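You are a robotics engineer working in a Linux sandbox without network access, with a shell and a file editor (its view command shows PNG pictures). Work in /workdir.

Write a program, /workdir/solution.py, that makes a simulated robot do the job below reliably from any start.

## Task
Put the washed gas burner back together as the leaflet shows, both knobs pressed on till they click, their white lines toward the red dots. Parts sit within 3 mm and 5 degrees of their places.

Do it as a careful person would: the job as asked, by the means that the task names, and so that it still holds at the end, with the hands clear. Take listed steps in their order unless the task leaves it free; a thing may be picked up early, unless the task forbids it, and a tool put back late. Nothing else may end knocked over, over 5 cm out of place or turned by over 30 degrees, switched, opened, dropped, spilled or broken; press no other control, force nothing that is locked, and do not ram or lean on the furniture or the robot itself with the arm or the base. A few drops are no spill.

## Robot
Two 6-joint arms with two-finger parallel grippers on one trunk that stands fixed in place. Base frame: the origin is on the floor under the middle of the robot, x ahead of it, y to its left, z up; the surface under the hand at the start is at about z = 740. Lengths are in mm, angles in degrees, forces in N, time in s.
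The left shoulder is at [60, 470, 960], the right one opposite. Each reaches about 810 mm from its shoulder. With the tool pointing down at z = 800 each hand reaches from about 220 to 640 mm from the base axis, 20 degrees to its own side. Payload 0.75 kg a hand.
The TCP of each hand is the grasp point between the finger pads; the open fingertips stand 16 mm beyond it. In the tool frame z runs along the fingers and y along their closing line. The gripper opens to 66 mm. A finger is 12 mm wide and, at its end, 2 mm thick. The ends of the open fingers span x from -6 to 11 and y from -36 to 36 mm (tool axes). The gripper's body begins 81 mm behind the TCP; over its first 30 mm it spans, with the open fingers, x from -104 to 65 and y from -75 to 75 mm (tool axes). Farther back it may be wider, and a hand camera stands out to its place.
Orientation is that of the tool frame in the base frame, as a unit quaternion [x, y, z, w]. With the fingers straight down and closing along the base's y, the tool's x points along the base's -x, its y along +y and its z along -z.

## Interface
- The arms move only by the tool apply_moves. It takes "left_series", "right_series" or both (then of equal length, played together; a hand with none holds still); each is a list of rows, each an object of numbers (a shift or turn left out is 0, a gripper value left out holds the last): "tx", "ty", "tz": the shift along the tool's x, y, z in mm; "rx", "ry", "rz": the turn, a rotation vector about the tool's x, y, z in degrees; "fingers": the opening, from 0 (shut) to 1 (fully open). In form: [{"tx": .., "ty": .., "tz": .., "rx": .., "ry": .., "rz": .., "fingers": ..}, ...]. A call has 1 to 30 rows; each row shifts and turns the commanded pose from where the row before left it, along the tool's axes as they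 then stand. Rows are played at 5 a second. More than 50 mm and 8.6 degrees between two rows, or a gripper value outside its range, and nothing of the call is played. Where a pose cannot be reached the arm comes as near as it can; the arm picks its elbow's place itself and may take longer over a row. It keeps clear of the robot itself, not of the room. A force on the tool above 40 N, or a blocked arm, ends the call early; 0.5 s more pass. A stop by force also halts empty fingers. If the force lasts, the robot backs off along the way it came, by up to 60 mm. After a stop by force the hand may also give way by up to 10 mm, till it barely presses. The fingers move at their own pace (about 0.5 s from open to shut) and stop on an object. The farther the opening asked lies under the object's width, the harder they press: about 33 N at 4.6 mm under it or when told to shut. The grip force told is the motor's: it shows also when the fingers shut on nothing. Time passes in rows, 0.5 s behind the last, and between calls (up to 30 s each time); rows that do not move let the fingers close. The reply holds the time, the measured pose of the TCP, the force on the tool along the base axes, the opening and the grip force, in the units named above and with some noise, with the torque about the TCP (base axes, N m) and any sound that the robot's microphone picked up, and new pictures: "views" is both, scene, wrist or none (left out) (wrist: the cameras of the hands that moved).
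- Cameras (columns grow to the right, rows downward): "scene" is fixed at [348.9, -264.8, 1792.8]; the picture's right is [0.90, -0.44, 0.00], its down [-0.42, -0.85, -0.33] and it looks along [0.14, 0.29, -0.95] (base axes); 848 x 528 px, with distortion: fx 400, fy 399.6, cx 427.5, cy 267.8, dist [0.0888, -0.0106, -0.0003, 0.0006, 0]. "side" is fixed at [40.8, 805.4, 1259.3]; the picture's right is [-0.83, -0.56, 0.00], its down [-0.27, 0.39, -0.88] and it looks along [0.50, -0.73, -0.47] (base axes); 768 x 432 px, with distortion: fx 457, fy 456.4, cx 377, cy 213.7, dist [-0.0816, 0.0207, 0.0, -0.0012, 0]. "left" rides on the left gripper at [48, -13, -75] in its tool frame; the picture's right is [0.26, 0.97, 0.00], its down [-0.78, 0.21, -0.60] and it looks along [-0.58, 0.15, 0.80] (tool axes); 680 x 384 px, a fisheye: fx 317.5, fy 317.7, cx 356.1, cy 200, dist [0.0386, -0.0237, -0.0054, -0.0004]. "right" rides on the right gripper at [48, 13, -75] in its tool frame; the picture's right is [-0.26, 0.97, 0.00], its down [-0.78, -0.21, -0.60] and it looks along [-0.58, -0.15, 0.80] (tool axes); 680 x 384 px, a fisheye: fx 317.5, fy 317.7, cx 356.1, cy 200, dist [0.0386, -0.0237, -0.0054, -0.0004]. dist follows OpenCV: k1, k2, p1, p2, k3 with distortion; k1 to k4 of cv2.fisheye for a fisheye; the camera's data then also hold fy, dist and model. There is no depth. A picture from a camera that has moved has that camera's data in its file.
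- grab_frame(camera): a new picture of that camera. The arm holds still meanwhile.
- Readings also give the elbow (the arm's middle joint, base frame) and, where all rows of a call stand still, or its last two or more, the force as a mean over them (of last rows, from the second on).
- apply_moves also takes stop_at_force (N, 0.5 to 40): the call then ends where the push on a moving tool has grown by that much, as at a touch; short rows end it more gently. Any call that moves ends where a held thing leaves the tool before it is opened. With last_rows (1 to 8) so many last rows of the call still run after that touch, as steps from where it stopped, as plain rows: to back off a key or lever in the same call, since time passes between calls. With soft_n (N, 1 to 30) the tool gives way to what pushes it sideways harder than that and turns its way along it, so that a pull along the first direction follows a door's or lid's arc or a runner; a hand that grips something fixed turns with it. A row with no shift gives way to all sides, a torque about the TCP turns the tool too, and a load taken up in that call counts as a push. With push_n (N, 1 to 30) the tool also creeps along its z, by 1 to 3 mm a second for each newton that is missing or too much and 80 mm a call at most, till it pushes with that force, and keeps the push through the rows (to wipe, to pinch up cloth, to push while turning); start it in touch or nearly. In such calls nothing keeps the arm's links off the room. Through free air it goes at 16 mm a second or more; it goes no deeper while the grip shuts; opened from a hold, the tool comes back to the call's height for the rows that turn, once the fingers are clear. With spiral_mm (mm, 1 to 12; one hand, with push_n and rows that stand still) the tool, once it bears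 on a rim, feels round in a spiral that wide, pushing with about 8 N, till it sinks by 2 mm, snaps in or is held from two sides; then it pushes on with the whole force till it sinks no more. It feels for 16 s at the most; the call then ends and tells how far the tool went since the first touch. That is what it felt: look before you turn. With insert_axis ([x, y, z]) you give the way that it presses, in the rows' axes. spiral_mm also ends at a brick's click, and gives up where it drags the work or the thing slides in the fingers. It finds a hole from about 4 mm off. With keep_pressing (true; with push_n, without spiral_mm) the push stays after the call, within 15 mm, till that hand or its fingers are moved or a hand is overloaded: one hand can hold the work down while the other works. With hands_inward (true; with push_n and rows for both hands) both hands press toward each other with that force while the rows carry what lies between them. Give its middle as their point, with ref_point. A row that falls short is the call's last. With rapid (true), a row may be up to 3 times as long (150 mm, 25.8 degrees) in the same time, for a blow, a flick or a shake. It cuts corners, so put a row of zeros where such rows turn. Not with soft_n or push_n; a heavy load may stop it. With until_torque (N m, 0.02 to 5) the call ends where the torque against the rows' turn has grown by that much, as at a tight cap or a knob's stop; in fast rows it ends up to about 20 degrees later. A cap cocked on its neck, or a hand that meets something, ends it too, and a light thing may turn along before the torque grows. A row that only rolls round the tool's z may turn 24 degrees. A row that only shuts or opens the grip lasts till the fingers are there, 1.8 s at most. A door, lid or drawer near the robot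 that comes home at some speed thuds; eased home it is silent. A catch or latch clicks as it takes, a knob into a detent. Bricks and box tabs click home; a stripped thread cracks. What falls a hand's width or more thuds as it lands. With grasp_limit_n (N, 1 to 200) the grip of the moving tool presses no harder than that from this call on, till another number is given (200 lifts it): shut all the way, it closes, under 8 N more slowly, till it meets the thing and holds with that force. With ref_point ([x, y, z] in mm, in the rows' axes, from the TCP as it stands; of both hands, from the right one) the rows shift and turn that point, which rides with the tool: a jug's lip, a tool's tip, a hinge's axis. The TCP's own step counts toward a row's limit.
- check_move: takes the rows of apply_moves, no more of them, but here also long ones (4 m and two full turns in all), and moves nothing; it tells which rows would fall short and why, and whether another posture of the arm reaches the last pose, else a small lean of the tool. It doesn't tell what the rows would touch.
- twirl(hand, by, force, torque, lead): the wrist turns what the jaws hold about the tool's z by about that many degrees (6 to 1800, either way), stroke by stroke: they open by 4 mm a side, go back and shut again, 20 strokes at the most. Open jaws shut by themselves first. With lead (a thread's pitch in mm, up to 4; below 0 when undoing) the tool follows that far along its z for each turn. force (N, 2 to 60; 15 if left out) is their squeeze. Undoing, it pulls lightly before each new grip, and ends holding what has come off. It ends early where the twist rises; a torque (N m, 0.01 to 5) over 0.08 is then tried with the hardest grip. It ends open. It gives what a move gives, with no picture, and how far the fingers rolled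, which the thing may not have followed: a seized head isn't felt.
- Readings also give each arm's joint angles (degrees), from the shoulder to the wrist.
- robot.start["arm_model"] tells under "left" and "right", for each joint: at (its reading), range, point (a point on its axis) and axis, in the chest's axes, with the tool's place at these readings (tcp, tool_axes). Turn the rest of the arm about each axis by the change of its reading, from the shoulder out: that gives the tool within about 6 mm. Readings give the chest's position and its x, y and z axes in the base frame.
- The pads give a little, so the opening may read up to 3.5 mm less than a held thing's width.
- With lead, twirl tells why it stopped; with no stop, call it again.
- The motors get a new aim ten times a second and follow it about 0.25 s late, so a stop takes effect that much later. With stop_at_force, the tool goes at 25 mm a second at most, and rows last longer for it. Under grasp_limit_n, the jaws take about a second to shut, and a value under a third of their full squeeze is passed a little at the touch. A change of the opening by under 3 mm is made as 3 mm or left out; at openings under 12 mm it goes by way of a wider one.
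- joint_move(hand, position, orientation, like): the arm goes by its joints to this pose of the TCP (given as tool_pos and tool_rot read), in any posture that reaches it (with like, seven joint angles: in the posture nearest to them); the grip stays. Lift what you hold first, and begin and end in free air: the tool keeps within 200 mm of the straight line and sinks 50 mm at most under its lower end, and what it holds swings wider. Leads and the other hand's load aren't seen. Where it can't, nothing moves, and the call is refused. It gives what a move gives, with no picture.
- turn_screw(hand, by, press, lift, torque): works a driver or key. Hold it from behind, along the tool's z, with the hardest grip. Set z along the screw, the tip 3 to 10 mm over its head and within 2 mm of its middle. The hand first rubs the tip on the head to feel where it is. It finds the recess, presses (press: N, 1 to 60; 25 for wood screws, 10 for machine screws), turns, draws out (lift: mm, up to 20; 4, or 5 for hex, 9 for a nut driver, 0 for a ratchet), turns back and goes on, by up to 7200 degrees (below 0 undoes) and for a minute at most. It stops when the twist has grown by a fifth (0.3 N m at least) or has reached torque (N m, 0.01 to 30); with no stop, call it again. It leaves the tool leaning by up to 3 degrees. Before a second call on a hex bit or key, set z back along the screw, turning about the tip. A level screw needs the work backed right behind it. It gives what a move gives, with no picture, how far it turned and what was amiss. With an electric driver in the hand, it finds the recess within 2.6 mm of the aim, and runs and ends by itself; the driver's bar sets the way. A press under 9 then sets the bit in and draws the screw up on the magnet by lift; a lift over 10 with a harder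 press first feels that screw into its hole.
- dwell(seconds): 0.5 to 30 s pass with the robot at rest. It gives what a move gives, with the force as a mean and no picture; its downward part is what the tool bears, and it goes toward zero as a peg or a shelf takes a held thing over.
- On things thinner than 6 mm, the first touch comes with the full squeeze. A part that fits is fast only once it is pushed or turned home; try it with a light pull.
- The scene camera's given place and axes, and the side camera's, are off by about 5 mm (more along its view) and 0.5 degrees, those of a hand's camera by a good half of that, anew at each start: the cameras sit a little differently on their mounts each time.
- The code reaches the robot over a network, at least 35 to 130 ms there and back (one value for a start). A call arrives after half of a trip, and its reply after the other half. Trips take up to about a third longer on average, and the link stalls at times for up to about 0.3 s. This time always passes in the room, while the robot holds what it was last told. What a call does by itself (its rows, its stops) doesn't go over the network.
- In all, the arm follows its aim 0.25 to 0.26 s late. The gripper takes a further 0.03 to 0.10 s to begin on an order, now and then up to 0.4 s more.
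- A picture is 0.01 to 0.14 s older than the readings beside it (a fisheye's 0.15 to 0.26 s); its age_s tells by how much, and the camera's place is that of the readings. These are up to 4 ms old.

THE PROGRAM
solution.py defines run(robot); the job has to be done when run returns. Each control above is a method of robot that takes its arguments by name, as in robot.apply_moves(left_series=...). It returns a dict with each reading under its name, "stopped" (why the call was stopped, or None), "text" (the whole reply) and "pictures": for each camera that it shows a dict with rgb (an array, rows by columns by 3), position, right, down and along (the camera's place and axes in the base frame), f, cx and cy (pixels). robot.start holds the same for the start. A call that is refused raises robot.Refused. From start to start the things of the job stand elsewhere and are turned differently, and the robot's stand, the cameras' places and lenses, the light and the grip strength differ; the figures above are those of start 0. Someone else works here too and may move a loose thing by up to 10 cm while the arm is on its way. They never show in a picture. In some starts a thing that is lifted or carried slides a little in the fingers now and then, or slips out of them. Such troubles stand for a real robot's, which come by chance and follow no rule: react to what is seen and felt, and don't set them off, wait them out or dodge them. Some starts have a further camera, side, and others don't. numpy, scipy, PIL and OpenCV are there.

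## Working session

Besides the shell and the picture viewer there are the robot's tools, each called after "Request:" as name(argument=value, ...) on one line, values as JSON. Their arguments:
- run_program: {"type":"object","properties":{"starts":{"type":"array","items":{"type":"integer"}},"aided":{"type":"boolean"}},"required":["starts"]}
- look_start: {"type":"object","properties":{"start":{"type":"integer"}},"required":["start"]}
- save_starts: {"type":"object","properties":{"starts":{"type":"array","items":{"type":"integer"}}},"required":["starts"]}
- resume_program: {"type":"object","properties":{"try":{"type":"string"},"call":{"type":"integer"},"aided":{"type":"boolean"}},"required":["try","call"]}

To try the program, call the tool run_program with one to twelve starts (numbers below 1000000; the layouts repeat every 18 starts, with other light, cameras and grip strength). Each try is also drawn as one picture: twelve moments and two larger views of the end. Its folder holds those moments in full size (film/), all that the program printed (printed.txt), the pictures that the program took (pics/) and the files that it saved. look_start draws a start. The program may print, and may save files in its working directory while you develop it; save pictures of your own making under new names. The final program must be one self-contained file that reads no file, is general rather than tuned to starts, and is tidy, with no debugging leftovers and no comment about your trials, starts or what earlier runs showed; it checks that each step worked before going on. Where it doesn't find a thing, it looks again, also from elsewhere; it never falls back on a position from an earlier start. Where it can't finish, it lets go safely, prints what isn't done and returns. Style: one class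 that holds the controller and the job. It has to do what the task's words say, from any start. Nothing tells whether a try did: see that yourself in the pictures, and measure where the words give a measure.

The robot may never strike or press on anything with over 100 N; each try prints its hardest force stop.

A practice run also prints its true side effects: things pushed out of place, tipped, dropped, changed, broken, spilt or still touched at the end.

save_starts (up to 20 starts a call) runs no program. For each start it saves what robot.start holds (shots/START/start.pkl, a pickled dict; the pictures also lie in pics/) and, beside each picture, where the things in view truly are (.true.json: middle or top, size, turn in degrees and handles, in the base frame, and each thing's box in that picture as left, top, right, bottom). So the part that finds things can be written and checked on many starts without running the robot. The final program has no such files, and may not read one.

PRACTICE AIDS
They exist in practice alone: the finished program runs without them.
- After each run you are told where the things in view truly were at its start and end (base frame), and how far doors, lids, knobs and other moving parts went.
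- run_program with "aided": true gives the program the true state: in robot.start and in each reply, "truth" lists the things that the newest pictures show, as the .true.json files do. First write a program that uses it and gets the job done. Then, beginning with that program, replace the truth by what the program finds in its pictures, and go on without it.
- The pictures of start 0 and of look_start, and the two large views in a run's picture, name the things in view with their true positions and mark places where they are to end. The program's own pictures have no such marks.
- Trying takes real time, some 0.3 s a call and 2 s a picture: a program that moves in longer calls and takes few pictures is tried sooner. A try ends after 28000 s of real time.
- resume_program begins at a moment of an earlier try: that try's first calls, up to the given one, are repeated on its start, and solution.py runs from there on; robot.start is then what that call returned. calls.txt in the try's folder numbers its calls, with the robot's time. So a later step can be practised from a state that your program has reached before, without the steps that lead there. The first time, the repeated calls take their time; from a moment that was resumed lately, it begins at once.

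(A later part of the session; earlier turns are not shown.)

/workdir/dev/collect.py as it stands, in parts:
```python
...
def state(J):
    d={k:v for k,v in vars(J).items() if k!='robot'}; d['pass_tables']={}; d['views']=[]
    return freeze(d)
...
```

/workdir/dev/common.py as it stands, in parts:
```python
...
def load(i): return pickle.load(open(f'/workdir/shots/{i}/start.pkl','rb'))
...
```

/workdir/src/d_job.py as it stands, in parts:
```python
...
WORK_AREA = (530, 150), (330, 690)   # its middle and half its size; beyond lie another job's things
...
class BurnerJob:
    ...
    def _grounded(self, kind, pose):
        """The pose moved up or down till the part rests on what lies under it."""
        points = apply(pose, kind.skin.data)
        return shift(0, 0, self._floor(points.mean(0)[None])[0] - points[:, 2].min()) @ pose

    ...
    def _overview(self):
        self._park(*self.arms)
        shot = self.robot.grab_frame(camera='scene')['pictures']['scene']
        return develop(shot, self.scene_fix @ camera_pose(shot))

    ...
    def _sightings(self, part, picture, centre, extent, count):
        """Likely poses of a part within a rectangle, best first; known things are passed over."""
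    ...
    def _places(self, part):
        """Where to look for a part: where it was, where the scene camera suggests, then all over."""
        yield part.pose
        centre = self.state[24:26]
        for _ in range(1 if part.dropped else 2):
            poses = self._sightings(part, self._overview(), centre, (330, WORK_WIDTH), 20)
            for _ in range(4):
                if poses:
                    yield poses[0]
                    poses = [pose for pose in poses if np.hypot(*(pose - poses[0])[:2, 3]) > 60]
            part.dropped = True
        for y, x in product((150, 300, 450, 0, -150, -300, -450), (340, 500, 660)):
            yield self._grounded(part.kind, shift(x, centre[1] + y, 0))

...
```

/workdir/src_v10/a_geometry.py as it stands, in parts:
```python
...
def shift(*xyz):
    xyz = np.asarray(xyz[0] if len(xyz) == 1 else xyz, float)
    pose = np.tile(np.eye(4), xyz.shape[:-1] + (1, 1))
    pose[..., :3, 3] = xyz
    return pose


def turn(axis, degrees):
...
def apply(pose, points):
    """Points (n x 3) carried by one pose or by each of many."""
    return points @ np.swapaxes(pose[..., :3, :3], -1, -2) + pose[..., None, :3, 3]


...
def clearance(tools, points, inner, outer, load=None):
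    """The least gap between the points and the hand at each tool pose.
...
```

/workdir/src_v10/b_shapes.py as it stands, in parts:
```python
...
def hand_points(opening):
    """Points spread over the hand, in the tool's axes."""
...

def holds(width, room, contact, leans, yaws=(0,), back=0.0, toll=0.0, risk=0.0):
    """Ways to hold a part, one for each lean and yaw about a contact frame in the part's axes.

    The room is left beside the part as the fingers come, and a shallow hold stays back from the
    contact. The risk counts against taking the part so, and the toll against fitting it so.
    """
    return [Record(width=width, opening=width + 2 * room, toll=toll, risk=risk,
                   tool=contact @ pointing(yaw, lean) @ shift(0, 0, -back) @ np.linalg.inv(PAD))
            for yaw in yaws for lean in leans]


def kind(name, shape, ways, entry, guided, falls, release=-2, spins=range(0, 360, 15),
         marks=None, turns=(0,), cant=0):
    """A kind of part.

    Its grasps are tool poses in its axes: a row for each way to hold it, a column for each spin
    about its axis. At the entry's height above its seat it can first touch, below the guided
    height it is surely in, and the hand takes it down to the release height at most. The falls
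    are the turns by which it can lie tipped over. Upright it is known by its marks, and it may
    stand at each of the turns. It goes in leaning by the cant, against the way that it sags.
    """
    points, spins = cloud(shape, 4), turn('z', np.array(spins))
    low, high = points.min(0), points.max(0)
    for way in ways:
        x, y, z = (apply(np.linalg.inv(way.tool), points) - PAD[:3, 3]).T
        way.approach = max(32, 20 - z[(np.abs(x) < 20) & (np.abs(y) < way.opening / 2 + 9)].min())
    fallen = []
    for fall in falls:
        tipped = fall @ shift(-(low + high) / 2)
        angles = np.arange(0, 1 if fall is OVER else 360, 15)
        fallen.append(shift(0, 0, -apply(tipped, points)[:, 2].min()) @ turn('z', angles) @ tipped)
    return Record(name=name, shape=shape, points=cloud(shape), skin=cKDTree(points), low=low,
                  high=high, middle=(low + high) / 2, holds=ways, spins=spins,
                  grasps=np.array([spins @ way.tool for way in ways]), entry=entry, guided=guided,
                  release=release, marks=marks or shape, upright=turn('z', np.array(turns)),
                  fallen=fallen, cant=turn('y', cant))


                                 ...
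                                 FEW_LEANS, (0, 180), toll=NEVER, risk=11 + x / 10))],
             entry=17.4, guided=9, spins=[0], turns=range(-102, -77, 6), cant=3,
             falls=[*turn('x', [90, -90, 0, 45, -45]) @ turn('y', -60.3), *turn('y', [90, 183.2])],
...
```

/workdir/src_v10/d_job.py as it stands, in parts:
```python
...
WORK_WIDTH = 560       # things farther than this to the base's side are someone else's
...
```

```bash
cd /workdir; cat -n src/d_job.py | sed -n 780,1090p; cat src/e_run.py; cat dev/harness.py; cat dev/build.py; cat dev/tail.py
```

```text
   780	        fair = (tools[:, 1, 2] * SIDES[arm.name] < -0.35) & (tools[:, 2, 2] < 0.2)
   781	        stages = np.array([tools[fair], self._standoff(arm, tools[fair])])
   782	        costs[fair] = strain(self._joints(arm, stages)).max(0) / 2
   783	        return costs
   784	
   785	    def _plan(self, part, seat):
   786	        """The next move on the cheapest way to a seat: to pick, put, pass or set down the part."""
   787	        kind, arm = part.kind, self._holder(part)
   788	        tolls, risks = (np.repeat(column, len(kind.spins)) + part.spurned
   789	                        for column in zip(*((hold.toll, hold.risk) for hold in kind.holds)))
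   790	        if not arm:
   791	            poses = [part.pose, part.pose @ OTHER_END][:1 + (kind is TUBE and tilt(part.pose) > 45)]
   792	            picking = [self._handling(part, kind.grasps, pose, 35, 3).reshape(2, -1) + risks
   793	                       for pose in poses]
   794	        goal = self._station(part, self.base @ seat, kind.entry + HOVER)
   795	        rests, passing = [], np.full((1, 1), np.inf)
   796	        for effort, bearable in enumerate((9, 9 if kind is PRONG else 35, np.inf)):
   797	            if effort == 1 and kind is not PRONG:
   798	                rests = self._rests(part)
   799	            if effort == 2:
   800	                passing = self._pass_table(kind).costs.copy()
   801	                if arm:
   802	                    own = (passing, passing.T)[arm.index][part.grasp]
   803	                    gaps = hand_gaps(kind, np.linalg.inv(part.grip), part.hold.width, own < np.inf)
   804	                    own[gaps < 4] = np.inf
   805	            onward = goal.putting + tolls
   806	            for _ in range(4 if rests else 3):
   807	                taking = onward + risks
   808	                passes = np.array([passing + taking[1], passing.T + taking[0]])
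   809	                options = np.array(np.broadcast_arrays(
   810	                    goal.putting + tolls, passes.min(2) + REGRASP,
   811	                    *(rest.putting + (rest.taking + taking).min() + REGRASP for rest in rests)))
   812	                onward = options.min(0)
   813	            if arm:
   814	                choices = options[:, arm.index, part.grasp]
   815	                choices[0] = np.inf if self._blind(part) else choices[0]
   816	            cost = (choices if arm else picking + onward).min()
   817	            if cost < bearable:
   818	                break
   819	        else:
   820	            raise DeadEnd(f'no grasp takes the {kind.name} to its place')
   821	        if not arm:
   822	            end, hand, grasp = np.unravel_index((picking + onward).argmin(), np.shape(picking))
   823	            return Record(act=self._pick, arm=self.arms[hand], grasp=grasp, pose=poses[end],
   824	                          cost=cost)
   825	        choice = choices.argmin()
   826	        if choice == 1:
   827	            grasp, table = passes[arm.index, part.grasp].argmin(), self._pass_table(kind)
   828	            pose = table.poses[table.best[(part.grasp, grasp)[::SIDES[arm.name]]]]
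   829	            return Record(act=self._pass, arm=self._other(arm), grasp=grasp, pose=pose, cost=cost)
   830	        act, station = (self._set_down, rests[choice - 2]) if choice else (self._put, goal)
   831	        return Record(act=act, arm=arm, grasp=part.grasp, pose=station.pose, cost=cost)
   832	
   833	    def _spurn(self, part, move):
   834	        """Makes the grasp of a move that went wrong, and those like it, dearer in later plans."""
   835	        grasps = part.kind.grasps.reshape(-1, 4, 4)
   836	        apart = untwist(between(grasps[move.grasp], grasps)) / (15, 15, 15, 25, 25, 25)
   837	        part.spurned[move.arm.index] += 4 * np.exp(-np.sum(apart ** 2, 1))
   838	
   839	    def _choose(self, kind, seat):
   840	        """The loose part of a kind that is left on the plate, or else the easiest to fit."""
   841	        def cost(part):
   842	            try:
   843	                return self._plan(part, seat).cost
   844	            except Setback:
   845	                return np.inf
   846	
   847	        loose = [part for part in self.parts if part.kind is kind and part.seat is None]
   848	        for part in loose:
   849	            if part.dropped:
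   850	                self._locate(part)
   851	        loose = [part for part in loose if middle(kind, part.pose)[2] > PLATE] or loose
   852	        return min(loose, key=cost) if len(loose) > 1 else loose[0]
   853	
   854	    # ----------------------------------------------------------------------------------- handling
   855	
   856	    def _close_on(self, arm, part, grasp):
   857	        """Brings the open fingers from before a part to one of its grasps and shuts them."""
   858	        kind = part.kind
   859	        hold = kind.holds[grasp // len(kind.spins)]
   860	        goal = part.pose @ kind.grasps.reshape(-1, 4, 4)[grasp]
   861	        self._move(arm, shift(0, 0, 2) @ goal @ shift(0, 0, 10 - hold.approach))
   862	        miss = self._creep(arm, goal, PAD[:3, 3], goal[:3, 2])[-1] @ goal[:3, :3]
   863	        closed = np.hypot(*miss[:2]) < 4.5 and -4.5 < miss[2] < 7
   864	        if closed:
   865	            self._play(arm, [], 0, rest=3)
   866	            closed = max(hold.width - 4.5, 0.4 * hold.width) < arm.opening < hold.width + 2.5
   867	            say('closed', arm.opening, hold.width)  #D
   868	        if not closed:
   869	            self._withdraw(arm, hold, hold.approach)
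   870	            raise Setback(f'the fingers did not close on the {kind.name}')
   871	        part.grip = squared(between(self._tool(arm), part.pose), between(part.pose, goal))
   872	        part.grasp, part.hold, part.touched, arm.held = grasp, hold, True, part
   873	
   874	    def _withdraw(self, arm, hold, distance):
   875	        """Eases off, opens the fingers and draws them straight back."""
   876	        arm.held = None
   877	        with suppress(Halt):
   878	            self._play(arm, [arm.joints + lags(arm.name, arm.joints)[0] + arm.bias])
   879	        self._play(arm, [], hold.opening, rest=2)
   880	        self._move(arm, self._tool(arm) @ shift(0, 0, -distance))
   881	
   882	    def _pick(self, part, move):
   883	        arm, kind = move.arm, part.kind
   884	        row, column = divmod(move.grasp, len(kind.spins))
   885	        hold, part.pose = kind.holds[row], move.pose
   886	        self._park(self._other(arm))
   887	        goal = part.pose @ kind.grasps[row, column] @ shift(0, 0, -hold.approach)
   888	        self._travel(arm, goal, hold.opening)
   889	        if not self._measure(part, self._look(arm)):
   890	            raise Setback(f'the {kind.name} is no longer where it was')
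   891	        if (np.linalg.norm(untwist(between(move.pose, part.pose)).reshape(2, 3), axis=1) > 7).any():
   892	            return
   893	        self._close_on(arm, part, move.grasp)
   894	        start = self._tool(arm)
   895	        if tilt(part.pose) < 20 and (kind is PRONG or part.pose[2, 3] > PLATE - 10):
   896	            self._creep(arm, shift(0, 0, 18) @ start, part.grip[:3, 3], -DOWN)
   897	        self._move(arm, shift(0, 0, 35) @ start)
   898	        self._measure_held(arm, self._look(arm))
   899	
   900	    def _pass(self, part, move):
   901	        taker, giver, kind = move.arm, self._other(move.arm), part.kind
   902	        self._travel(giver, move.pose @ np.linalg.inv(part.grip))
   903	        self._measure_held(giver, self._look(giver))
   904	        row, column = divmod(move.grasp, len(kind.spins))
   905	        goal, hold = part.pose @ kind.grasps[row, column], part.hold
   906	        self._travel(taker, self._standoff(taker, goal), kind.holds[row].opening)
   907	        leaver = taker
   908	        try:
   909	            self._move(taker, goal @ shift(0, 0, -max(kind.holds[row].approach, 45)))
   910	            picture = self._look(taker)
   911	            mask_fingers(picture, between(self._tool(giver), picture.pose), giver.opening)
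   912	            part.pose = self._tool(giver) @ part.grip
   913	            part.cov = spread([3, 3, 3, 2, 2, 2], shift(kind.middle))
   914	            self._measure(part, picture)
   915	            self._close_on(taker, part, move.grasp)
   916	            giver.held, leaver = None, giver
   917	            self._withdraw(giver, hold, STANDOFF)
   918	        finally:
   919	            self._move(leaver, self._standoff(leaver, self._tool(leaver), 10))
   920	            self._park(leaver)
   921	        self._measure_held(taker, self._look(taker))
   922	
   923	    def _set_down(self, part, move):
   924	        arm = move.arm
   925	        self._travel(arm, shift(0, 0, HOVER) @ move.pose @ np.linalg.inv(part.grip))
   926	        self._measure_held(arm, self._look(arm))
   927	        goal = shift(DOWN) @ move.pose @ np.linalg.inv(part.grip)
   928	        self._creep(arm, goal, part.grip[:3, 3], DOWN, lambda ahead: 5)
   929	        self._withdraw(arm, part.hold, part.hold.approach)
   930	        self._suppose(part, move.pose)
   931	        self._locate(part)
   932	
   933	    def _put(self, part, move):
   934	        """Lowers the part into its seat; where it bears on a rim, lifts it and tries close by."""
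   935	        arm, kind, planned = move.arm, part.kind, part.grip
   936	        seat, hover, misses = between(self.base, move.pose), kind.entry + HOVER, []
   937	
   938	        def force(ahead):
   939	            guided = 4 < ahead < kind.guided - kind.release
   940	            return 5.5 if not guided else 30 if kind is KNOB else 10
   941	
   942	        def aside(ahead):
   943	            return -kind.hug * move.pose[:3, 0] * (ahead < kind.guided)
   944	
   945	        self._travel(arm, shift(0, 0, hover) @ move.pose @ kind.cant @ np.linalg.inv(part.grip))
   946	        while not part.clicked:
   947	            if len(misses) == 10:
   948	                raise Setback(f'the {kind.name} does not go in')
   949	            place = self._sight(arm) @ seat
   950	            if np.linalg.norm(untwist(between(planned, part.grip))[3:]) > 7 or self._blind(part):
   951	                return
   952	            doubt = 2 * place[:2, :3] @ part.cov[:3, :3] @ place[:2, :3].T + np.eye(2)
   953	            aim = likeliest(doubt * (1 + 0.3 * len(misses)), misses)
   954	            goal = shift(*aim, 0) @ place @ kind.cant @ np.linalg.inv(part.grip)
   955	            self._move(arm, shift(0, 0, hover) @ goal)
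   956	            track = self._creep(arm, shift(0, 0, kind.release) @ goal, part.grip[:3, 3], DOWN,
   957	                                force, aside)
   958	            say('inserted', len(misses), aim, untwist(between(place, part.pose)), part.clicked)  #D
   959	            if part.clicked:
   960	                break
   961	            if kind is not KNOB and len(misses) > 1 and (part.pose - place)[2, 3] > kind.guided:
   962	                self._feel_for_hole(arm)
   963	                say('felt', untwist(between(place, part.pose)))  #D
   964	            height = (part.pose - place)[2, 3]
   965	            if kind is not KNOB and height < kind.guided:
   966	                self._sight(arm)
   967	                if self._sits(part, seat, kind.guided):
   968	                    break
   969	            misses.append(aim + track[np.argmax(track[:, 2] < track[-1, 2] + 2), :2])
   970	            with suppress(Halt):
   971	                self._move(arm, shift(0, 0, hover - height) @ self._tool(arm))
   972	        self._withdraw(arm, part.hold, part.hold.approach)
   973	        if not self._confirm(part, seat, self._look(arm)):
   974	            raise Setback(f'the {kind.name} is not seen on its seat')
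   975	
   976	    def _feel_for_hole(self, arm):
   977	        """Lets a part that bears on a rim feel about in a spiral till it sinks."""
   978	        with suppress(Halt):
   979	            self._play(arm, [], rest=3, push_n=10, spiral_mm=4,
   980	                       insert_axis=(DOWN @ self._tool(arm)[:3, :3]).tolist())
   981	        arm.command, arm.adrift = arm.joints, True
   982	
   983	    @staticmethod
   984	    def _blind(part):
   985	        """Whether the part is a knob whose white line did not show at the last look."""
   986	        return part.kind is KNOB and not part.line_seen
   987	
   988	    def _sight(self, arm):
   989	        """Measures the base and the held part in one picture. Returns the base's pose in it."""
   990	        picture = self._look(arm)
   991	        base = self._measure_base(picture)
   992	        self._measure_held(arm, picture)
   993	        return self.base if base is None else base
   994	
   995	    # -------------------------------------------------------------------------------- the whole job
   996	
   997	    def _prepare(self):
   998	        """Finds everything from afar, calibrates both arms, then inspects the parts from close by."""
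   999	        self._forget()
  1000	        picture = self._overview()
  1001	        self._find_base(picture)
  1002	        self._find_fixtures(picture)
  1003	        self._survey(picture)
  1004	        seen = self.base
  1005	        for arm in self.arms[::-1]:
  1006	            self._calibrate(arm)
  1007	        say('state', self.state)  #D
  1008	        fix = self.scene_fix = self.base @ np.linalg.inv(seen)
  1009	        self.trays, self.leaflet = [fix @ pose for pose in self.trays], fix @ self.leaflet
  1010	        for part in self.parts:
  1011	            part.pose, part.home = fix @ part.pose, fix @ part.home
  1012	        for part in self.parts:
  1013	            with suppress(Setback):
  1014	                if not part.inspected:
  1015	                    self._locate(part)
  1016	        checkpoint(self, 'prepared')  #D
  1017	
  1018	    def _fit_part(self, kind, seat):
  1019	        """Brings a part of a kind to a seat, and starts afresh after each setback."""
  1020	        patience = 12
  1021	        while True:
  1022	            part, move = next((arm.held for arm in self.arms if arm.held), None), None
  1023	            try:
  1024	                if part is None:
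  1025	                    part = self._choose(kind, seat)
  1026	                    self._locate(part)
  1027	                    if part.touched and self._sits(part, seat, kind.guided):
  1028	                        self._confirm(part, seat)
  1029	                for moves_left in range(12, -1, -1):
  1030	                    if part.clicked and part.seat is None:
  1031	                        self._give_up_on(part, seat)
  1032	                    if part.seat is not None:
  1033	                        return
  1034	                    if not moves_left:
  1035	                        raise Setback(f'the {kind.name} keeps shifting in the hand')
  1036	                    move = self._plan(part, seat)
  1037	                    say('MOVE', kind.name, move.act.__name__, move.arm.name, move.cost, move.grasp, tilt(kind.grasps.reshape(-1, 4, 4)[move.grasp] @ turn('x', 180)), 'q', move.arm.joints)  #D
  1038	                    move.act(part, move)
  1039	            except Setback as setback:
  1040	                say('SETBACK', setback)  #D
  1041	                patience -= setback.weight
  1042	                if patience <= 0:
  1043	                    raise
  1044	                if move is not None:
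  1045	                    self._spurn(part, move)
  1046	
  1047	    def _give_up_on(self, part, seat):
  1048	        """Leaves a knob as it is: once it has clicked, it can't be pulled off to try again."""
  1049	        arm = self._holder(part)
  1050	        if arm:
  1051	            self._withdraw(arm, part.hold, part.hold.approach)
  1052	        part.seat = seat
  1053	        self.flaws.append('a knob has clicked on, but it is not seen to point at its red dot')
  1054	
  1055	    def _assemble(self):
  1056	        """Fits the parts in their order, then makes sure that the loose ones on top still sit."""
  1057	        for kind, seat in STEPS[self.done:]:
  1058	            self._fit_part(kind, seat)
  1059	            self.done += 1
  1060	            checkpoint(self, self.done - 1)  #D
  1061	        for part in self.parts:
  1062	            if part.kind in (CAP, PRONG):
  1063	                seat, part.seat = part.seat, None
  1064	                if not self._confirm(part, seat):
  1065	                    self._fit_part(part.kind, seat)
  1066	
  1067	    def _clear_away(self):
  1068	        """Sets down whatever is still held, and takes the hands away."""
  1069	        for arm in self.arms:
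  1070	            part = arm.held
  1071	            with suppress(Setback):
  1072	                if part:
  1073	                    rest = min(self._rests(part), key=lambda at: at.putting[arm.index, part.grasp])
  1074	                    self._set_down(part, Record(arm=arm, pose=rest.pose))
  1075	        for arm in 2 * self.arms:
  1076	            with suppress(Setback):
  1077	                self._park(arm)
  1078	
  1079	    def run(self):
  1080	        try:
  1081	            try:
  1082	                self._prepare()
  1083	            except Setback:
  1084	                self._prepare()
  1085	            self._assemble()
  1086	        except Setback as setback:
  1087	            left = [part.kind.name for part in self.parts if part.seat is None]
  1088	            self.flaws.append(f'{setback}; not fitted: {", ".join(left) or "any part"}')
  1089	        self._clear_away()
  1090	        print(f'Not done: {"; ".join(self.flaws)}.' if self.flaws else 'The burner is assembled.')
def run(robot):
    BurnerJob(robot).run()
LIMIT = 2800
TRUE = dict(knob='gas knob')
class Test(BurnerJob):
    P = {'drip bowl': 0.05, 'mixer tube': 0.3, 'burner head': 0.15, 'flame ring': 0.15, 'burner crown': 0.1, 'burner cap': 0.1, 'pan prong': 0.45, 'knob': 0.25}
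    FLIP = True
    def _truth(self, part):
        T = [t for t in (PROXY.truth or []) if t['name'] == TRUE.get(part.kind.name, part.kind.name)]
        m = middle(part.kind, part.pose)
        if T:
            t = min(T, key=lambda t: np.linalg.norm(np.array(t['centre']) - m))
            say('TRUTH', t['centre'], 'tilt', t['tilt'], 'yaw', t['yaw'], 'est', m, float(tilt(part.pose)), part.pose[:3, 2])
    def _locate(self, part):
        fell = part.dropped
        super()._locate(part)
        if fell or part.touched: self._truth(part)
    def _pick(self, part, move):
        super()._pick(part, move)
        if getattr(part, 'tested', False) or not move.arm.held: return
        part.tested = True
        if RNG.random() < self.P[part.kind.name]:
            arm = move.arm; tool = self._tool(arm)
            for _ in range(200):
                big = {TUBE.name: 35, CAP.name: 60, KNOB.name: 50, CROWN.name: 50}.get(part.kind.name, 12)
                goal = shift(*RNG.normal(0, 15, 2), RNG.uniform(10, 85)) @ tool @ twist([0, 0, 0, *RNG.uniform(-big, big, 2) * (0.7, 1), 0])
                if strain(self._joints(arm, goal)) < 4 and min(clearance(goal[None], self._obstacles(part), 0, 66)[0], self._headroom(goal[None], 66)[0]) > 15: break
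            else: goal = shift(0, 0, 40) @ tool
            self._move(arm, goal)
            say('TESTDROP', part.kind.name, middle(part.kind, part.pose), float(tilt(part.pose)))
            arm.held, part.dropped, part.known = None, True, False
            self._play(arm, [], part.hold.width + 16, rest=3)
            part.pose = self._grounded(part.kind, part.pose)
            raise Setback('test drop')
    def _assemble(self):
        ok = True
        for kind, seat in STEPS[self.done:]:
            try:
                if ok or kind in KEYED: self._fit_part(kind, seat)
            except Setback as e:
                say('FAILED', kind.name, e); print('FAILED', kind.name, e); ok = ok and kind in (TUBE, PRONG, KNOB)
                self._clear_away()
                bad = [p for p in self.parts if p.kind is kind and p.seat is None and p.touched]
                if bad: bad[0].seat = seat
            self.done += 1
            checkpoint(self, self.done - 1)
        if ok: super()._assemble()
RNG = None
def main(robot):
    global RNG
    RNG = np.random.default_rng(int(abs(robot.start['left_tool_pos'][0] * 977 + robot.start['right_tool_pos'][1] * 131)))
    Test(robot).run()
import sys,glob,re
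mode=sys.argv[1] if len(sys.argv)>1 else 'dev'
parts=[open(f).read().strip('\n') for f in sorted(glob.glob('/workdir/src/[a-e]_*.py'))]
s='\n\n\n'.join(parts)+'\n'
if mode=='final':
    s=''.join(l for l in s.splitlines(True) if not l.rstrip().endswith('#D'))
else:
    s+='\n\n'+open('/workdir/dev/tail.py').read()
    for a in sys.argv[2:]:
        s+='\n'+(open(a).read() if a.endswith('.py') else a)+'\n'
open('/workdir/solution.py','w').write(s)
compile(s,'solution.py','exec'); print(mode,len(s.splitlines()),'lines')
import pickle, time, traceback, os
np.set_printoptions(precision=2, suppress=True, linewidth=200)
NOTES = open('notes.txt', 'w', buffering=1) if os.path.basename(os.getcwd()) != 'workdir' else None
LIMIT = 2100
class Log:
    def __init__(s): s.f = open('log.pks', 'wb')
    def append(s, x): pickle.dump(x, s.f); s.f.flush()
class Proxy:
    def __init__(s, robot):
        s._t = None; s._r = robot; s.start = robot.start; s.Refused = robot.Refused; s.log = Log(); s.n = 0; s.clock = 0
        s._keep('start', None, robot.start)
    def _keep(s, name, kw, r):
        r = dict(r)
        r['pictures'] = {c: {k: (cv2.imencode('.png', v)[1] if k == 'rgb' else v) for k, v in p.items()} for c, p in (r.get('pictures') or {}).items()}
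        s.log.append((name, kw, r)); s.clock = r.get('clock', s.clock); s.truth = r.get("truth") if r["pictures"] else getattr(s, "_t", None); s._t = s.truth
    def __getattr__(s, name):
        def call(**kw):
            s.n += 1
            if s.clock > LIMIT: raise TimeoutError('dev limit')
            try:
                r = getattr(s._r, name)(**kw)
            except s.Refused as e:
                s.log.append((name, kw, {'refused': str(e)})); say('REFUSED', name, e); raise
            s._keep(name, kw, r)
            ex = [l for l in r['text'].split('\n') if l and not l.split(':')[0].startswith(('left_', 'right_', 'left joints allow', 'right joints allow', 'chest', 'clock', 'truth', 'taken', 'stops so far'))]
            if ex: say('   !!', ex)
            return r
        return call
PROXY = None
def say(*a):
    NOTES.write('%4d %5.0f ' % (PROXY.n, PROXY.clock) + ' '.join(('%.2f' % x if isinstance(x, float) else str(x)) for x in a) + '\n')
def checkpoint(job, name):
    d = {k: v for k, v in vars(job).items() if k != 'robot'}; d['pass_tables'] = {}
    CHECK[name] = (PROXY.n, freeze(d)); say('checkpoint', name)
CHECK = {}
KINDS = dict(BOWL=BOWL, TUBE=TUBE, HEAD=HEAD, RING=RING, CROWN=CROWN, CAP=CAP, PRONG=PRONG, KNOB=KNOB)
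def freeze(d):
    import io
    class P(pickle.Pickler):
        def persistent_id(s, o):
            for n, k in KINDS.items():
                if o is k: return n
    f = io.BytesIO(); P(f).dump(d); return f.getvalue()
def thaw(b):
    import io
    class U(pickle.Unpickler):
        def persistent_load(s, n): return KINDS[n]
    return U(io.BytesIO(b)).load()
plain_run = run
main = plain_run
def run(robot):
    global PROXY
    PROXY = Proxy(robot)
    try:
        main(PROXY)
    except Exception:
        say(traceback.format_exc()); print(traceback.format_exc()[-700:])
    finally:
        pickle.dump(CHECK, open('check.pkl', 'wb')); say('cpu', time.process_time())
```

```bash
cd /workdir; diff src_v10/d_job.py src/d_job.py; cat dev/seated2.py; cat src/c_vision.py
```

```text
11c11
< WORK_WIDTH = 560       # things farther than this to the base's side are someone else's
---
> WORK_AREA = (530, 150), (330, 690)   # its middle and half its size; beyond lie another job's things
195c195
<     def _creep(self, arm, goal, point, way, force=lambda ahead: 7):
---
>     def _creep(self, arm, goal, point, way, force=lambda ahead: 7, aside=lambda ahead: 0):
199c199
<         that distance from the goal. Returns the way that the point took.
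---
>         that distance from the goal; likewise it may keep aside. Returns the way that it took.
212c212
<             step = stride * way + 0.45 * (misses[-1] - ahead * way) * (stalled < 6)
---
>             step = stride * way + 0.45 * (misses[-1] - ahead * way + aside(ahead)) * (stalled < 6)
483c483,484
<             return (result.support - 0.4 * surprise) * (result.count > 0.6 * results[0].count)
---
>             shown = min(result.count / max(results[0].count, 1), 1)
>             return result.support * np.sqrt(shown) - 0.4 * surprise
580c581
<         return (abs(spot[1] - self.state[25]) < WORK_WIDTH
---
>         return (spot[1] > min(self.state[25], 0) - 545
769,778c770,771
<                 hold = kind.holds[k // len(kind.spins)]
<                 hand = apply(grasp, hand_points(hold.width + 6))
<                 others = np.flatnonzero((costs[k] < np.inf) | (costs[:, k] < np.inf))
<                 rows = others // len(kind.spins)
<                 for width, opening in {(other.width, other.opening) for other in kind.holds}:
<                     some = others[[kind.holds[row].width == width for row in rows]]
<                     if len(some):
<                         gaps[k, some] = np.min([
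<                             clearance(grasps[some] @ shift(0, 0, -back), hand, width, opening)
<                             for back in (0, 40)], 0)
---
>                 gaps[k] = hand_gaps(kind, grasp, kind.holds[k // len(kind.spins)].width,
>                                     np.minimum(costs[k], costs[:, k]) < np.inf)
807c800,804
<                 passing = self._pass_table(kind).costs
---
>                 passing = self._pass_table(kind).costs.copy()
>                 if arm:
>                     own = (passing, passing.T)[arm.index][part.grasp]
>                     gaps = hand_gaps(kind, np.linalg.inv(part.grip), part.hold.width, own < np.inf)
>                     own[gaps < 4] = np.inf
944a942,944
>         def aside(ahead):
>             return -kind.hug * move.pose[:3, 0] * (ahead < kind.guided)
> 
956c956,957
<             track = self._creep(arm, shift(0, 0, kind.release) @ goal, part.grip[:3, 3], DOWN, force)
---
>             track = self._creep(arm, shift(0, 0, kind.release) @ goal, part.grip[:3, 3], DOWN,
>                                 force, aside)
from replay import *
import sys,re
for run in sys.argv[1:]:
  for d in sorted(glob.glob(f'/workdir/runs/{run}_*')):
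    name=d.split('/')[-1]
    try: L=runlog(name)
    except Exception as e: continue
    base=None; hist={i:[] for i in range(4)}
    for n,(f,k,r) in enumerate(L):
        if not r.get('pictures') or not r.get('truth'): continue
        for t in r['truth']:
            if t['name']=='boiling ring': base=t
        if base is None: continue
        B=shift(*base['centre'])@turn('z',base['yaw']+90)@shift(19.3,0,19)
        for t in r['truth']:
            if t['name']=='pan prong':
                p=apply(np.linalg.inv(B),np.array([t['centre']]))[0]
                for i,S in enumerate(SOCKETS):
                    q=apply(np.linalg.inv(S),p[None])[0]
                    if np.linalg.norm(q-(-24,0,45))<9: hist[i].append((n,q.round(1),t['tilt']))
    notes=[l.split(None,2) for l in open(d+'/notes.txt') if re.match(r' *\d+ +\d+ ',l)]
    for i,h in hist.items():
        if not h: continue
        n0=h[0][0]
        mv=[x for x in notes if int(x[0])<=n0 and x[2].startswith('MOVE') and '_put' in x[2]]
        ins=[x for x in notes if int(x[0])<=n0+1 and x[2].startswith('inserted')]
        cr=[x for x in notes if int(x[0])<=int(ins[-1][0]) and 'creep' in x[2]]
        seq=[];
        for x in h:
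            s=f'{x[0]-n0}:{x[1][0]},{x[1][1]},{x[1][2]:.0f}/t{x[2]}'
            if not seq or seq[-1].split(':')[1]!=s.split(':')[1]: seq.append(s)
        print(name[:3],name[9:],i,mv[-1][2].split()[4:7:2],re.sub(' +',' ',re.findall(r'\[([^\]]*)\]',ins[-1][2])[-1]),'push',cr[-1][2].split()[-1],'|',' '.join(seq[:5]))
# ----------------------------------------------------------------------------------------- vision

BLUR = 0.4         # pixels by which all edges of a thing may seem to lie too far in or out
ROUGHNESS = 0.25   # mm by which a shape may differ from its thing; nearby, that is many pixels


def camera_pose(shot):
    pose = shift(shot['position'])
    left, _, right = np.linalg.svd(np.array([shot['right'], shot['down'], shot['along']]).T)
    pose[:3, :3] = left @ right
    return pose


def develop(shot, pose):
    """A picture ready for measuring, with its colours balanced and the camera's pose."""
    rgb = shot['rgb'].astype(np.float32)
    plain = rgb[(rgb.min(2) > 25) & (rgb.max(2) < 245)][::7]
    rgb /= np.median(plain / plain.mean(1, keepdims=True), 0)
    rgb = cv2.GaussianBlur(rgb, (0, 0), 0.6)
    free = np.zeros(rgb.shape[:2], np.uint8)
    free[4:-4, 4:-4] = 1
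    fisheye = shot.get('model') == 'fisheye'
    if fisheye:
        rows, columns = np.indices(free.shape)
        free[np.hypot(columns - shot['cx'], rows - shot['cy']) > shot['f']] = 0
    return Record(rgb=rgb, tones=tones(rgb), free=free, pose=pose, fisheye=fisheye,
                  focal=np.array([shot['f'], shot.get('fy', shot['f'])]),
                  centre=np.array([shot['cx'], shot['cy']]),
                  bend=[float(k) for k in shot.get('dist', np.zeros(5))])


def tones(rgb):
    """For each look, a measure that is high on things of that look."""
    red, green, blue = np.moveaxis(rgb, -1, 0)
    total = np.maximum(red + green + blue, 0) + 45
    brass = 3 * (0.6 * red + 0.4 * green - blue) / total
    dark = -np.log(total + 30) - np.minimum(brass, 0.35)
    steel = -3 * np.minimum(brass, 0.4)
    return dict(dark=dark, white=-dark, brass=brass, steel=steel, cream=-0.7 * steel - 0.7 * dark,
                red=4 * (red - green) / total)


def project(picture, points):
    """The pixels of points that are given in the camera's axes."""
    x, y, z = np.moveaxis(points, -1, 0)
    k = picture.bend
    if picture.fisheye:
        radius = np.sqrt(x * x + y * y) + 1e-9
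        angle = np.arctan2(radius, z)
        s = angle * angle
        scale = angle * (1 + s * (k[0] + s * (k[1] + s * (k[2] + s * k[3])))) / radius
        u, v = x * scale, y * scale
    else:
        z = np.maximum(z, 1)
        x, y = x / z, y / z
        s = np.minimum(x * x + y * y, 2.5)
        scale = 1 + s * (k[0] + s * (k[1] + s * k[4]))
        u = x * scale + 2 * k[2] * x * y + k[3] * (s + 2 * x * x)
        v = y * scale + 2 * k[3] * x * y + k[2] * (s + 2 * y * y)
    return np.stack([u, v], -1) * picture.focal + picture.centre


def pixel(image, uv):
    column, row = np.moveaxis((uv + 0.5).astype(np.int32), -1, 0)
    return image[np.clip(row, 0, image.shape[0] - 1), np.clip(column, 0, image.shape[1] - 1)]


def mask_fingers(picture, mount, opening):
    """Takes what the fingers cover out of a hand's picture."""
    covered = np.zeros_like(picture.free)
    levels = np.union1d(FINGER[:, 0], np.arange(-70, 16, 14))
    sections = np.array([np.interp(levels, FINGER[:, 0], column) for column in FINGER.T]).T
    for side, k, part in product((1, -1), range(len(levels) - 1), range(4)):
        corners = [(x, side * (opening / 2 + y0 + (y1 - y0) * share / 4), z)
                   for z, x0, x1, y0, y1 in sections[k:k + 2]
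                   for x, share in product((x0, x1), (part, part + 1))]
        uv = project(picture, apply(np.linalg.inv(mount), np.array(corners)))
        cv2.fillConvexPoly(covered, cv2.convexHull(np.round(uv).astype(np.int32)), 1)
    picture.free[cv2.dilate(covered, np.ones((7, 7), np.uint8)) > 0] = 0


def without(picture, points):
    """A copy of a picture with that taken out which these closely set points cover."""
    local, free = apply(np.linalg.inv(picture.pose), points), picture.free.copy()
    local = local[local[:, 2] > 20]
    radii = 3.5 * picture.focal[0] / np.linalg.norm(local, axis=1) + 1.5
    for (u, v), radius in zip(project(picture, local), radii):
        cv2.circle(free, (round(u), round(v)), int(radius), 0, -1)
    return Record(**{**vars(picture), 'free': free})


def hides(mesh, eye, points, slack=0.0):
    """Which of the points the mesh hides from the eye."""
    corners, rays = mesh.points - eye, points - eye
    middle = corners.mean(0)
    radius = np.linalg.norm(corners - middle, axis=1).max()
    near = np.linalg.norm(np.cross(unit(rays), middle), axis=1) < radius
    if near.any():
        depth = np.sum(mesh.normals * corners[mesh.quads[:, 0]], 1)
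        quads, rays = corners[mesh.quads[depth < 0]], rays[near]
        walls = np.cross(quads, np.roll(quads, -1, 1))
        hit = rays @ mesh.normals[depth < 0].T < depth[depth < 0] - slack
        for k in range(4):
            hit &= rays @ walls[:, k].T <= 0
        near[near] = hit.any(1)
    return near


def outline(picture, shape, pose, spacing=3.0, others=(), folds=False):
    """Points on the outline of a shape at a pose, with the way outward at each of them.

    The others are pairs of a shape and its pose. Points that they hide are left out, and so are
    those that have something of the same look behind them. From close by, a dark thing's gloss
    also shows its folds, the sharp edges within its outline.
    """
    eye, step = between(pose, picture.pose)[:3, 3], spacing / picture.focal[0]
    found = []
    for index, mesh in enumerate(shape):
        if mesh.look:
            front = np.sum(mesh.normals * (eye - mesh.points[mesh.quads[:, 0]]), 1) > 0
            fronts = front[mesh.edges[:, 2:]].sum(1)
            shown = (fronts == 1) | (fronts == 2) & mesh.sharp & (folds and mesh.look == 'dark')
            edges, looks = mesh.edges[shown], np.where(fronts[shown] == 1, mesh.look, 'fold')
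            a, b = mesh.points[np.where(front[edges[:, 2:3]], edges[:, :2], edges[:, 1::-1]).T]
            lengths = np.linalg.norm(unit(a - eye) - unit(b - eye), axis=1)
            ends = np.cumsum(lengths)
            along = np.arange(step / 2, lengths.sum(), step)
            k = np.minimum(np.searchsorted(ends, along), len(ends) - 1)
            points = b[k] + (a - b)[k] * ((ends[k] - along) / lengths[k])[:, None]
            outward = unit(np.cross((b - a)[k], eye - points))
            found.append((points, outward, np.full(len(k), index), looks[k]))
    points, outward, meshes, looks = map(np.concatenate, zip(*found))
    grain = (np.linalg.norm(points - eye, axis=1) * (looks != 'fold'))[:, None] / picture.focal[0]
    keep = np.ones(len(points), bool)
    for things, at, margins in [(shape, pose, (1.2,)), *((*other, (1.2, 5)) for other in others)]:
        into = between(at, pose)
        own_eye = apply(into, eye[None])[0]
        for mesh, margin in product(things, margins):
            alike = (looks == mesh.look)[:, None]
            if margin < 2 or alike.any():
                rays = apply(into, points + outward * grain * margin) - own_eye
                keep &= ~hides(mesh, own_eye, own_eye + rays * np.where(alike, 3, 1), 0.3)
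    return subset(Record(points=points, outward=outward, meshes=meshes, looks=looks), keep)


def subset(samples, keep):
    return Record(**{name: values[keep] for name, values in vars(samples).items()})


def contrast(picture, samples, poses, probe):
    """How each outline point stands out at each of many poses, from -1 to 1; NaN where unseen."""
    views = between(picture.pose, poses)
    inner, outer = (project(picture, apply(views, samples.points + way * samples.outward))
                    for way in (-probe, probe))
    result = np.zeros(inner.shape[:2], np.float32)
    for look in set(samples.looks):
        own, tone = samples.looks == look, picture.tones[look]
        result[:, own] = pixel(tone, inner[:, own]) - pixel(tone, outer[:, own])
    seen = pixel(picture.free, inner) & pixel(picture.free, outer)
    return np.where(seen, np.clip(result / 0.35, -1, 1), np.nan)


def agreement(contrasts):
    """The mean contrast of an outline, lowered where much of it is unseen."""
    seen = np.isfinite(contrasts).sum(1)
    return np.nansum(contrasts, 1) / (0.7 * seen + 0.3 * contrasts.shape[1] + 1e-9)


def nearest_edges(picture, uv, normals, looks, reach):
    """How far along each normal the best edge lies, in pixels, its slope, and how it suits the look."""
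    offsets = np.arange(-reach - 3, reach + 3.01, 0.25)
    lines = (uv[:, None] + normals[:, None] * offsets[:, None]).astype(np.float32)
    across = (normals[:, None, ::-1] * (0.8, -0.8)).astype(np.float32)
    rgb = sum(cv2.remap(picture.rgb, lines + k * across, None, cv2.INTER_CUBIC)
              for k in (-1, 0, 1)) / 3
    tone, offsets = tones(rgb), offsets[10:-10]

    def at(values, k):
        return values[:, 10 + k:values.shape[1] - 10 + k]

    def drop(look):
        return at(tone[look], -5) - at(tone[look], 5)

    slope = np.linalg.norm(at(rgb, -3) - at(rgb, 3), axis=2)
    slope /= 0.577 * rgb.sum(2).mean(1, keepdims=True) + 25
    behind, inside = at(tone['brass'], 7), np.maximum(at(tone['brass'], -5), at(tone['brass'], -10))
    gates = dict(dark=0.25 + 0.75 * ramp(drop('dark'), -0.03, 0.08),
                 brass=ramp(behind, 0.65, 0.35) * (0.3 + 0.7 * ramp(inside - behind, 0, 0.2)),
                 red=ramp(drop('red'), 0, 0.16), white=ramp(drop('white'), 0, 0.2),
                 cream=0.1 + 0.9 * ramp(drop('cream') + drop('white'), -0.05, 0.15),
                 steel=0.5 + 0.5 * ramp(drop('steel'), -0.06, 0.18), fold=0.6)
    gate = sum(values * (looks == look)[:, None] for look, values in gates.items())
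    merit = np.sqrt(np.minimum(slope, 0.35)) * gate * np.exp(-0.5 * (offsets / reach) ** 2)
    merit = merit[:, 1:-1] * (slope[:, 1:-1] >= slope[:, :-2]) * (slope[:, 1:-1] > slope[:, 2:])
    i, j = np.arange(len(uv)), merit.argmax(1) + 1
    before, peak, after = slope[i, j - 1], slope[i, j], slope[i, j + 1]
    fine = np.clip(0.5 * (before - after) / (before - 2 * peak + after - 1e-9), -1, 1)
    return offsets[j] + 0.25 * fine, peak * (merit.max(1) > 0), gate[i, j]


def flow(picture, pose, points):
    """The pixels of a thing's points, and how they move with each component of a twist."""
    poses = between(picture.pose, pose) @ twist(1e-2 * np.vstack([np.zeros(6), np.eye(6)]))
    uv = project(picture, apply(poses, points))
    return uv[0], np.moveaxis(uv[1:] - uv[0], 0, -1) / 1e-2


def fit(picture, shape, expected, cov, start=None, others=(), reaches=(5, 3, 2, 1.5), folds=False):
    """The pose that best agrees both with the picture and with what was expected.

    Blur may swell or shrink the whole outline, so that counts for nothing. The quality is the
    share of the visible outline that lies on an edge.
    """
    pose, prior = expected if start is None else start, np.linalg.inv(cov)
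    for reach in reaches:
        samples = outline(picture, shape, pose, 3, others, folds)
        uv, motion = flow(picture, pose, samples.points)
        keep = pixel(picture.free, uv) > 0
        if keep.sum() < 8:
            return Record(pose=expected, cov=cov, quality=0.0, support=0.0, count=0)
        samples, uv, motion = subset(samples, keep), uv[keep], motion[keep]
        sight = samples.points - between(pose, picture.pose)[:3, 3]
        tangents = unit((motion[..., :3] @ np.cross(sight, samples.outward)[..., None])[..., 0])
        normals = tangents[:, ::-1] * (1, -1)
        rates = (normals[:, None] @ motion)[:, 0]
        way = np.sign(np.sum(rates[:, :3] * samples.outward, 1))[:, None]
        coarse = np.hypot(1, ROUGHNESS * picture.focal[0] / np.linalg.norm(sight, axis=1))[:, None]
        normals, rates = normals * way * coarse, rates * way / coarse
        offsets, slopes, suits = nearest_edges(picture, uv, normals, samples.looks, reach)
        misses, away, strength = offsets, untwist(between(expected, pose)), slopes * suits
        for _ in range(6):
            weights = ramp(strength, 0.03, 0.15) / (1 + (misses / (0.3 * reach)) ** 2) ** 2
            swell = weights / (weights.sum() + BLUR ** -2)
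            weighted = (rates - swell @ rates) * weights[:, None]
            info = weighted.T @ rates
            step = np.linalg.solve(info + prior, weighted.T @ offsets - prior @ away)
            misses = offsets - rates @ step
            misses -= swell @ misses
        pose = pose @ twist(step)
    good = (np.abs(misses) < 1) & (strength > 0.05)
    return Record(pose=pose, cov=np.linalg.inv(info + prior), quality=good.mean(), count=len(good),
                  support=np.mean((np.abs(misses) < 1) & (slopes > 0.05)),
                  uv=uv + normals * (rates @ step)[:, None], good=good,  #D
                  info=info, pull=rates.T @ (weights * misses))


def match_marks(picture, shape, expected, cov, start, others=()):
    """Moves a pose so that each separate mark of the shape lands on its match nearby."""
    pose, prior = start, np.linalg.inv(cov)
    for span in (14, 7):
        samples = outline(picture, shape, pose, 2, others)
        uv, motion = flow(picture, pose, samples.points)
        normals = 1.5 * unit((motion[..., :3] @ samples.outward[..., None])[..., 0])
        moves = np.array(list(product(range(-span, span + 1), repeat=2)))
        marks = []
        for mesh in set(samples.meshes):
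            own = (samples.meshes == mesh) & (pixel(picture.free, uv) > 0)
            if own.sum() >= 8 and np.linalg.norm(normals[own].mean(0)) < 0.5:
                tone, moved = picture.tones[shape[mesh].look], uv[own] + moves[:, None]
                steps = pixel(tone, moved - normals[own]) - pixel(tone, moved + normals[own])
                merit = np.clip(steps, -0.3, 0.3).mean(1)
                if merit.max() > 0.08:
                    marks.append(np.r_[samples.points[own].mean(0), moves[merit.argmax()]])
        if len(marks) < 2:
            break
        centres, moves = np.hsplit(np.array(marks), [3])
        seen = flow(picture, pose, centres)[0] + moves
        for scale in (10, 8, 6, 4, 3, 2, 2):
            uv, motion = flow(picture, pose, centres)
            rates = motion.reshape(-1, 6)
            weights = np.repeat(1 / (1 + np.sum((seen - uv) ** 2, 1) / scale ** 2), 2)
            pull = rates.T @ (weights * (seen - uv).ravel()) - prior @ untwist(between(expected, pose))
            pose = pose @ twist(np.linalg.solve(rates.T @ (rates * weights[:, None]) + prior, pull))
    return pose


def scan(picture, shape, stances, centre, extent, step, count=4):
    """The best places for a shape within a rectangle, as pairs of agreement and pose.

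    A stance is the shape's pose at x = y = 0, which gives its height and how it is turned.
    """
    axes = (np.arange(c - e, c + e + 1, step) for c, e in zip(centre, extent))
    spots = np.stack(np.meshgrid(*axes, [stances[0][2, 3]]), -1).reshape(-1, 3)
    uv = project(picture, apply(np.linalg.inv(picture.pose), spots))
    spots = spots[np.all((uv > -30) & (uv < np.array(picture.free.shape[::-1]) + 30), 1)]
    cells = np.round(unit(spots - picture.pose[:3, 3]) / 0.2) @ (1, 100, 0)
    size = np.ptp(np.vstack([mesh.points for mesh in shape]), axis=0).max()
    found = []
    for cell, stance in product(np.unique(cells), stances):
        poses = shift(spots[cells == cell] * (1, 1, 0)) @ stance
        middle = shift(*spots[cells == cell].mean(0)[:2], 0) @ stance
        grain = np.linalg.norm((middle - picture.pose)[:3, 3]) / picture.focal[0]
        samples = outline(picture, shape, middle, max(1.5, size / grain / 80))
        probe = max(0.8 * step, 1.2 * grain)
        for used, kept in ((11, max(40, len(poses) // 12)), (90, 12)):
            some = subset(samples, np.s_[::len(samples.points) // used + 1])
            merit = agreement(contrast(picture, some, poses, probe))
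            best = np.argsort(-merit)[:kept]
            poses = poses[best]
        found += zip(merit[best], poses)
    places = []
    for merit, pose in sorted(found, key=lambda place: -place[0])[:400]:
        if all(np.linalg.norm((pose - other)[:2, 3]) > 0.4 * size for _, other in places):
            places.append((merit, pose))
    return places[:count]


def guesses(picture, shape, expected, cov, others=()):
    """The three of many poses drawn by cov at which a shape stands out best in the picture."""
    random = np.random.default_rng(0)
    draws = random.multivariate_normal(np.zeros(6), cov, 3000)
    samples = outline(picture, shape, expected, 2, others)
    samples = subset(samples, np.s_[::len(samples.points) // 150 + 1])
    size = np.ptp(shape[0].points, axis=0).max()
    for share, kept in ((0.35, 60), (0.15, 60), (0, 3)):
        contrasts = contrast(picture, samples, expected @ twist(draws), 0.5 + share * size / 8)
        draws = draws[np.argsort(-agreement(contrasts))[:kept]]
        if share:
            scatter = random.multivariate_normal(np.zeros(6), cov, 25 * kept)
            draws = np.repeat(draws, 25, 0) + share * scatter
    return expected @ twist(draws)


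def hunt(picture, shape, expected, cov, others=()):
    """Like fit, for a thing that may be far off."""
    results = [fit(picture, shape, expected, cov, start, others)
               for start in [expected, *guesses(picture, shape, expected, cov, others)]]
    return max(results, key=lambda result: result.quality * result.count ** 0.25)


def read_line(picture, pose, others):
    """By how much a knob is turned from a pose, going by its white line; None if none shows."""
    poses = pose @ turn('z', np.arange(0, 360, 2))
    merits = agreement(contrast(picture, outline(picture, KNOB_LINE, pose, 1), poses, 1))
    if merits.max() < 0.5:
        return None
    cov = spread([1, 1, 0.1, 0.1, 0.1, 10])
    line = fit(picture, KNOB_LINE, poses[merits.argmax()], cov, None, others, (3, 2, 1.5))
    return heading(between(pose, line.pose)) if line.quality > 0.5 else None
```

```bash
cd /workdir; python - <<'E'
import re
p='src/b_shapes.py'; s=open(p).read()
s=s.replace('''def holds(width, room''','''def hand_gaps(kind, tool, width, wanted):
    """The gap between a hand that holds a part and the other as it comes to each wanted grasp."""
    hand, grasps = apply(tool, hand_points(width + 6)), kind.grasps.reshape(-1, 4, 4)
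    spans = np.repeat([(hold.width, hold.opening) for hold in kind.holds], len(kind.spins), 0)
    gaps = np.zeros(len(grasps))
    for span in np.unique(spans[wanted], axis=0):
        some = wanted & (spans == span).all(1)
        gaps[some] = np.min([clearance(grasps[some] @ shift(0, 0, -back), hand, *span)
                             for back in (0, 40)], 0)
    return gaps


def holds(width, room''')
s=s.replace("marks=None, turns=(0,), cant=0):","marks=None, turns=(0,), cant=0, hug=0):")
s=s.replace("fallen=fallen, cant=turn('y', cant))","fallen=fallen, cant=turn('y', cant), hug=hug)")
s=s.replace("entry=17.4, guided=9, spins=[0], turns=range(-102, -77, 6), cant=3,","entry=17.4, guided=12, spins=[0], turns=range(-102, -77, 6), cant=0,")
open(p,'w').write(s)
p='src/d_job.py'; s=open(p).read()
s=s.replace('''        centre = self.state[24:26]
        for _ in range(1 if part.dropped else 2):
            poses = self._sightings(part, self._overview(), centre, (330, WORK_WIDTH), 20)''','''        for _ in range(1 if part.dropped else 2):
            poses = self._sightings(part, self._overview(), *WORK_AREA, 20)''')
s=s.replace('''        for y, x in product((150, 300, 450, 0, -150, -300, -450), (340, 500, 660)):
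            yield self._grounded(part.kind, shift(x, centre[1] + y, 0))''','''        for y, x in product((150, 300, 450, 600, 0, -150, -300, -450, 750), (340, 500, 660)):
            yield self._grounded(part.kind, shift(x, self.state[25] + y, 0))''')
open(p,'w').write(s)
E
grep -n WORK_ src/*.py; python dev/build.py dev; ls shots | head -40; python - <<'E'
import json,glob
for d in sorted(glob.glob('/workdir/shots/*'),key=lambda s:int(s.split('/')[-1]))[:18]:
    f=glob.glob(d+'/pics/*scene*.true.json')[0]
    T=json.load(open(f)); T=T if isinstance(T,list) else T.get('things',T)
    own={'drip bowl','mixer tube','burner head','flame ring','burner crown','burner cap','pan prong','gas knob'}
    print(d.split('/')[-1],[(t['name'],[round(v) for v in (t.get('centre') or t.get('top'))[:2]]) for t in T if t['name'] not in own])
E
```

```text
src/d_job.py:11:WORK_AREA = (530, 150), (330, 690)   # its middle and half its size; beyond lie another job's things
src/d_job.py:659:            poses = self._sightings(part, self._overview(), *WORK_AREA, 20)
dev 1935 lines
0
1
10
11
12
13
14
15
16
17
2
3
4
5
6
7
8
9
0 [('boiling ring', [526, 70]), ('cream prong tray', [523, -261]), ('cream bowl tray', [501, 352])]
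1 [('boiling ring', [467, 96]), ('cream bowl tray', [450, 400]), ('cream prong tray', [450, -191])]
2 [('boiling ring', [539, -57])]
3 [('boiling ring', [475, -8]), ('cream bowl tray', [444, 288]), ('cream prong tray', [446, -283])]
4 [('boiling ring', [475, 111]), ('cream prong tray', [499, -211]), ('cream bowl tray', [500, 400])]
5 [('boiling ring', [489, 1]), ('cream prong tray', [500, -280]), ('cream bowl tray', [496, 287])]
6 [('boiling ring', [470, -47]), ('cream bowl tray', [435, 252])]
7 [('boiling ring', [475, 107]), ('cream bowl tray', [459, 405]), ('cream prong tray', [469, -179])]
8 [('boiling ring', [465, 55]), ('cream bowl tray', [450, 350]), ('cream prong tray', [456, -249])]
9 [('boiling ring', [443, -56]), ('cream bowl tray', [453, 256]), ('cream prong tray', [447, -370])]
10 [('boiling ring', [450, -32]), ('cream bowl tray', [444, 251]), ('cream prong tray', [456, -366])]
11 [('boiling ring', [568, 65]), ('cream bowl tray', [564, 345]), ('cream prong tray', [555, -234])]
12 [('boiling ring', [469, 100]), ('cream bowl tray', [444, 403]), ('cream prong tray', [458, -185])]
13 [('boiling ring', [461, -37]), ('cream bowl tray', [446, 251]), ('cream prong tray', [470, -354])]
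14 [('boiling ring', [422, 133]), ('cream bowl tray', [450, 400]), ('cream prong tray', [467, -180])]
15 [('boiling ring', [443, 55]), ('cream prong tray', [450, -230]), ('cream bowl tray', [453, 337])]
16 [('boiling ring', [430, 58]), ('cream bowl tray', [441, 357]), ('cream prong tray', [451, -258])]
17 [('boiling ring', [470, -37]), ('cream bowl tray', [449, 270]), ('cream prong tray', [450, -330])]
```

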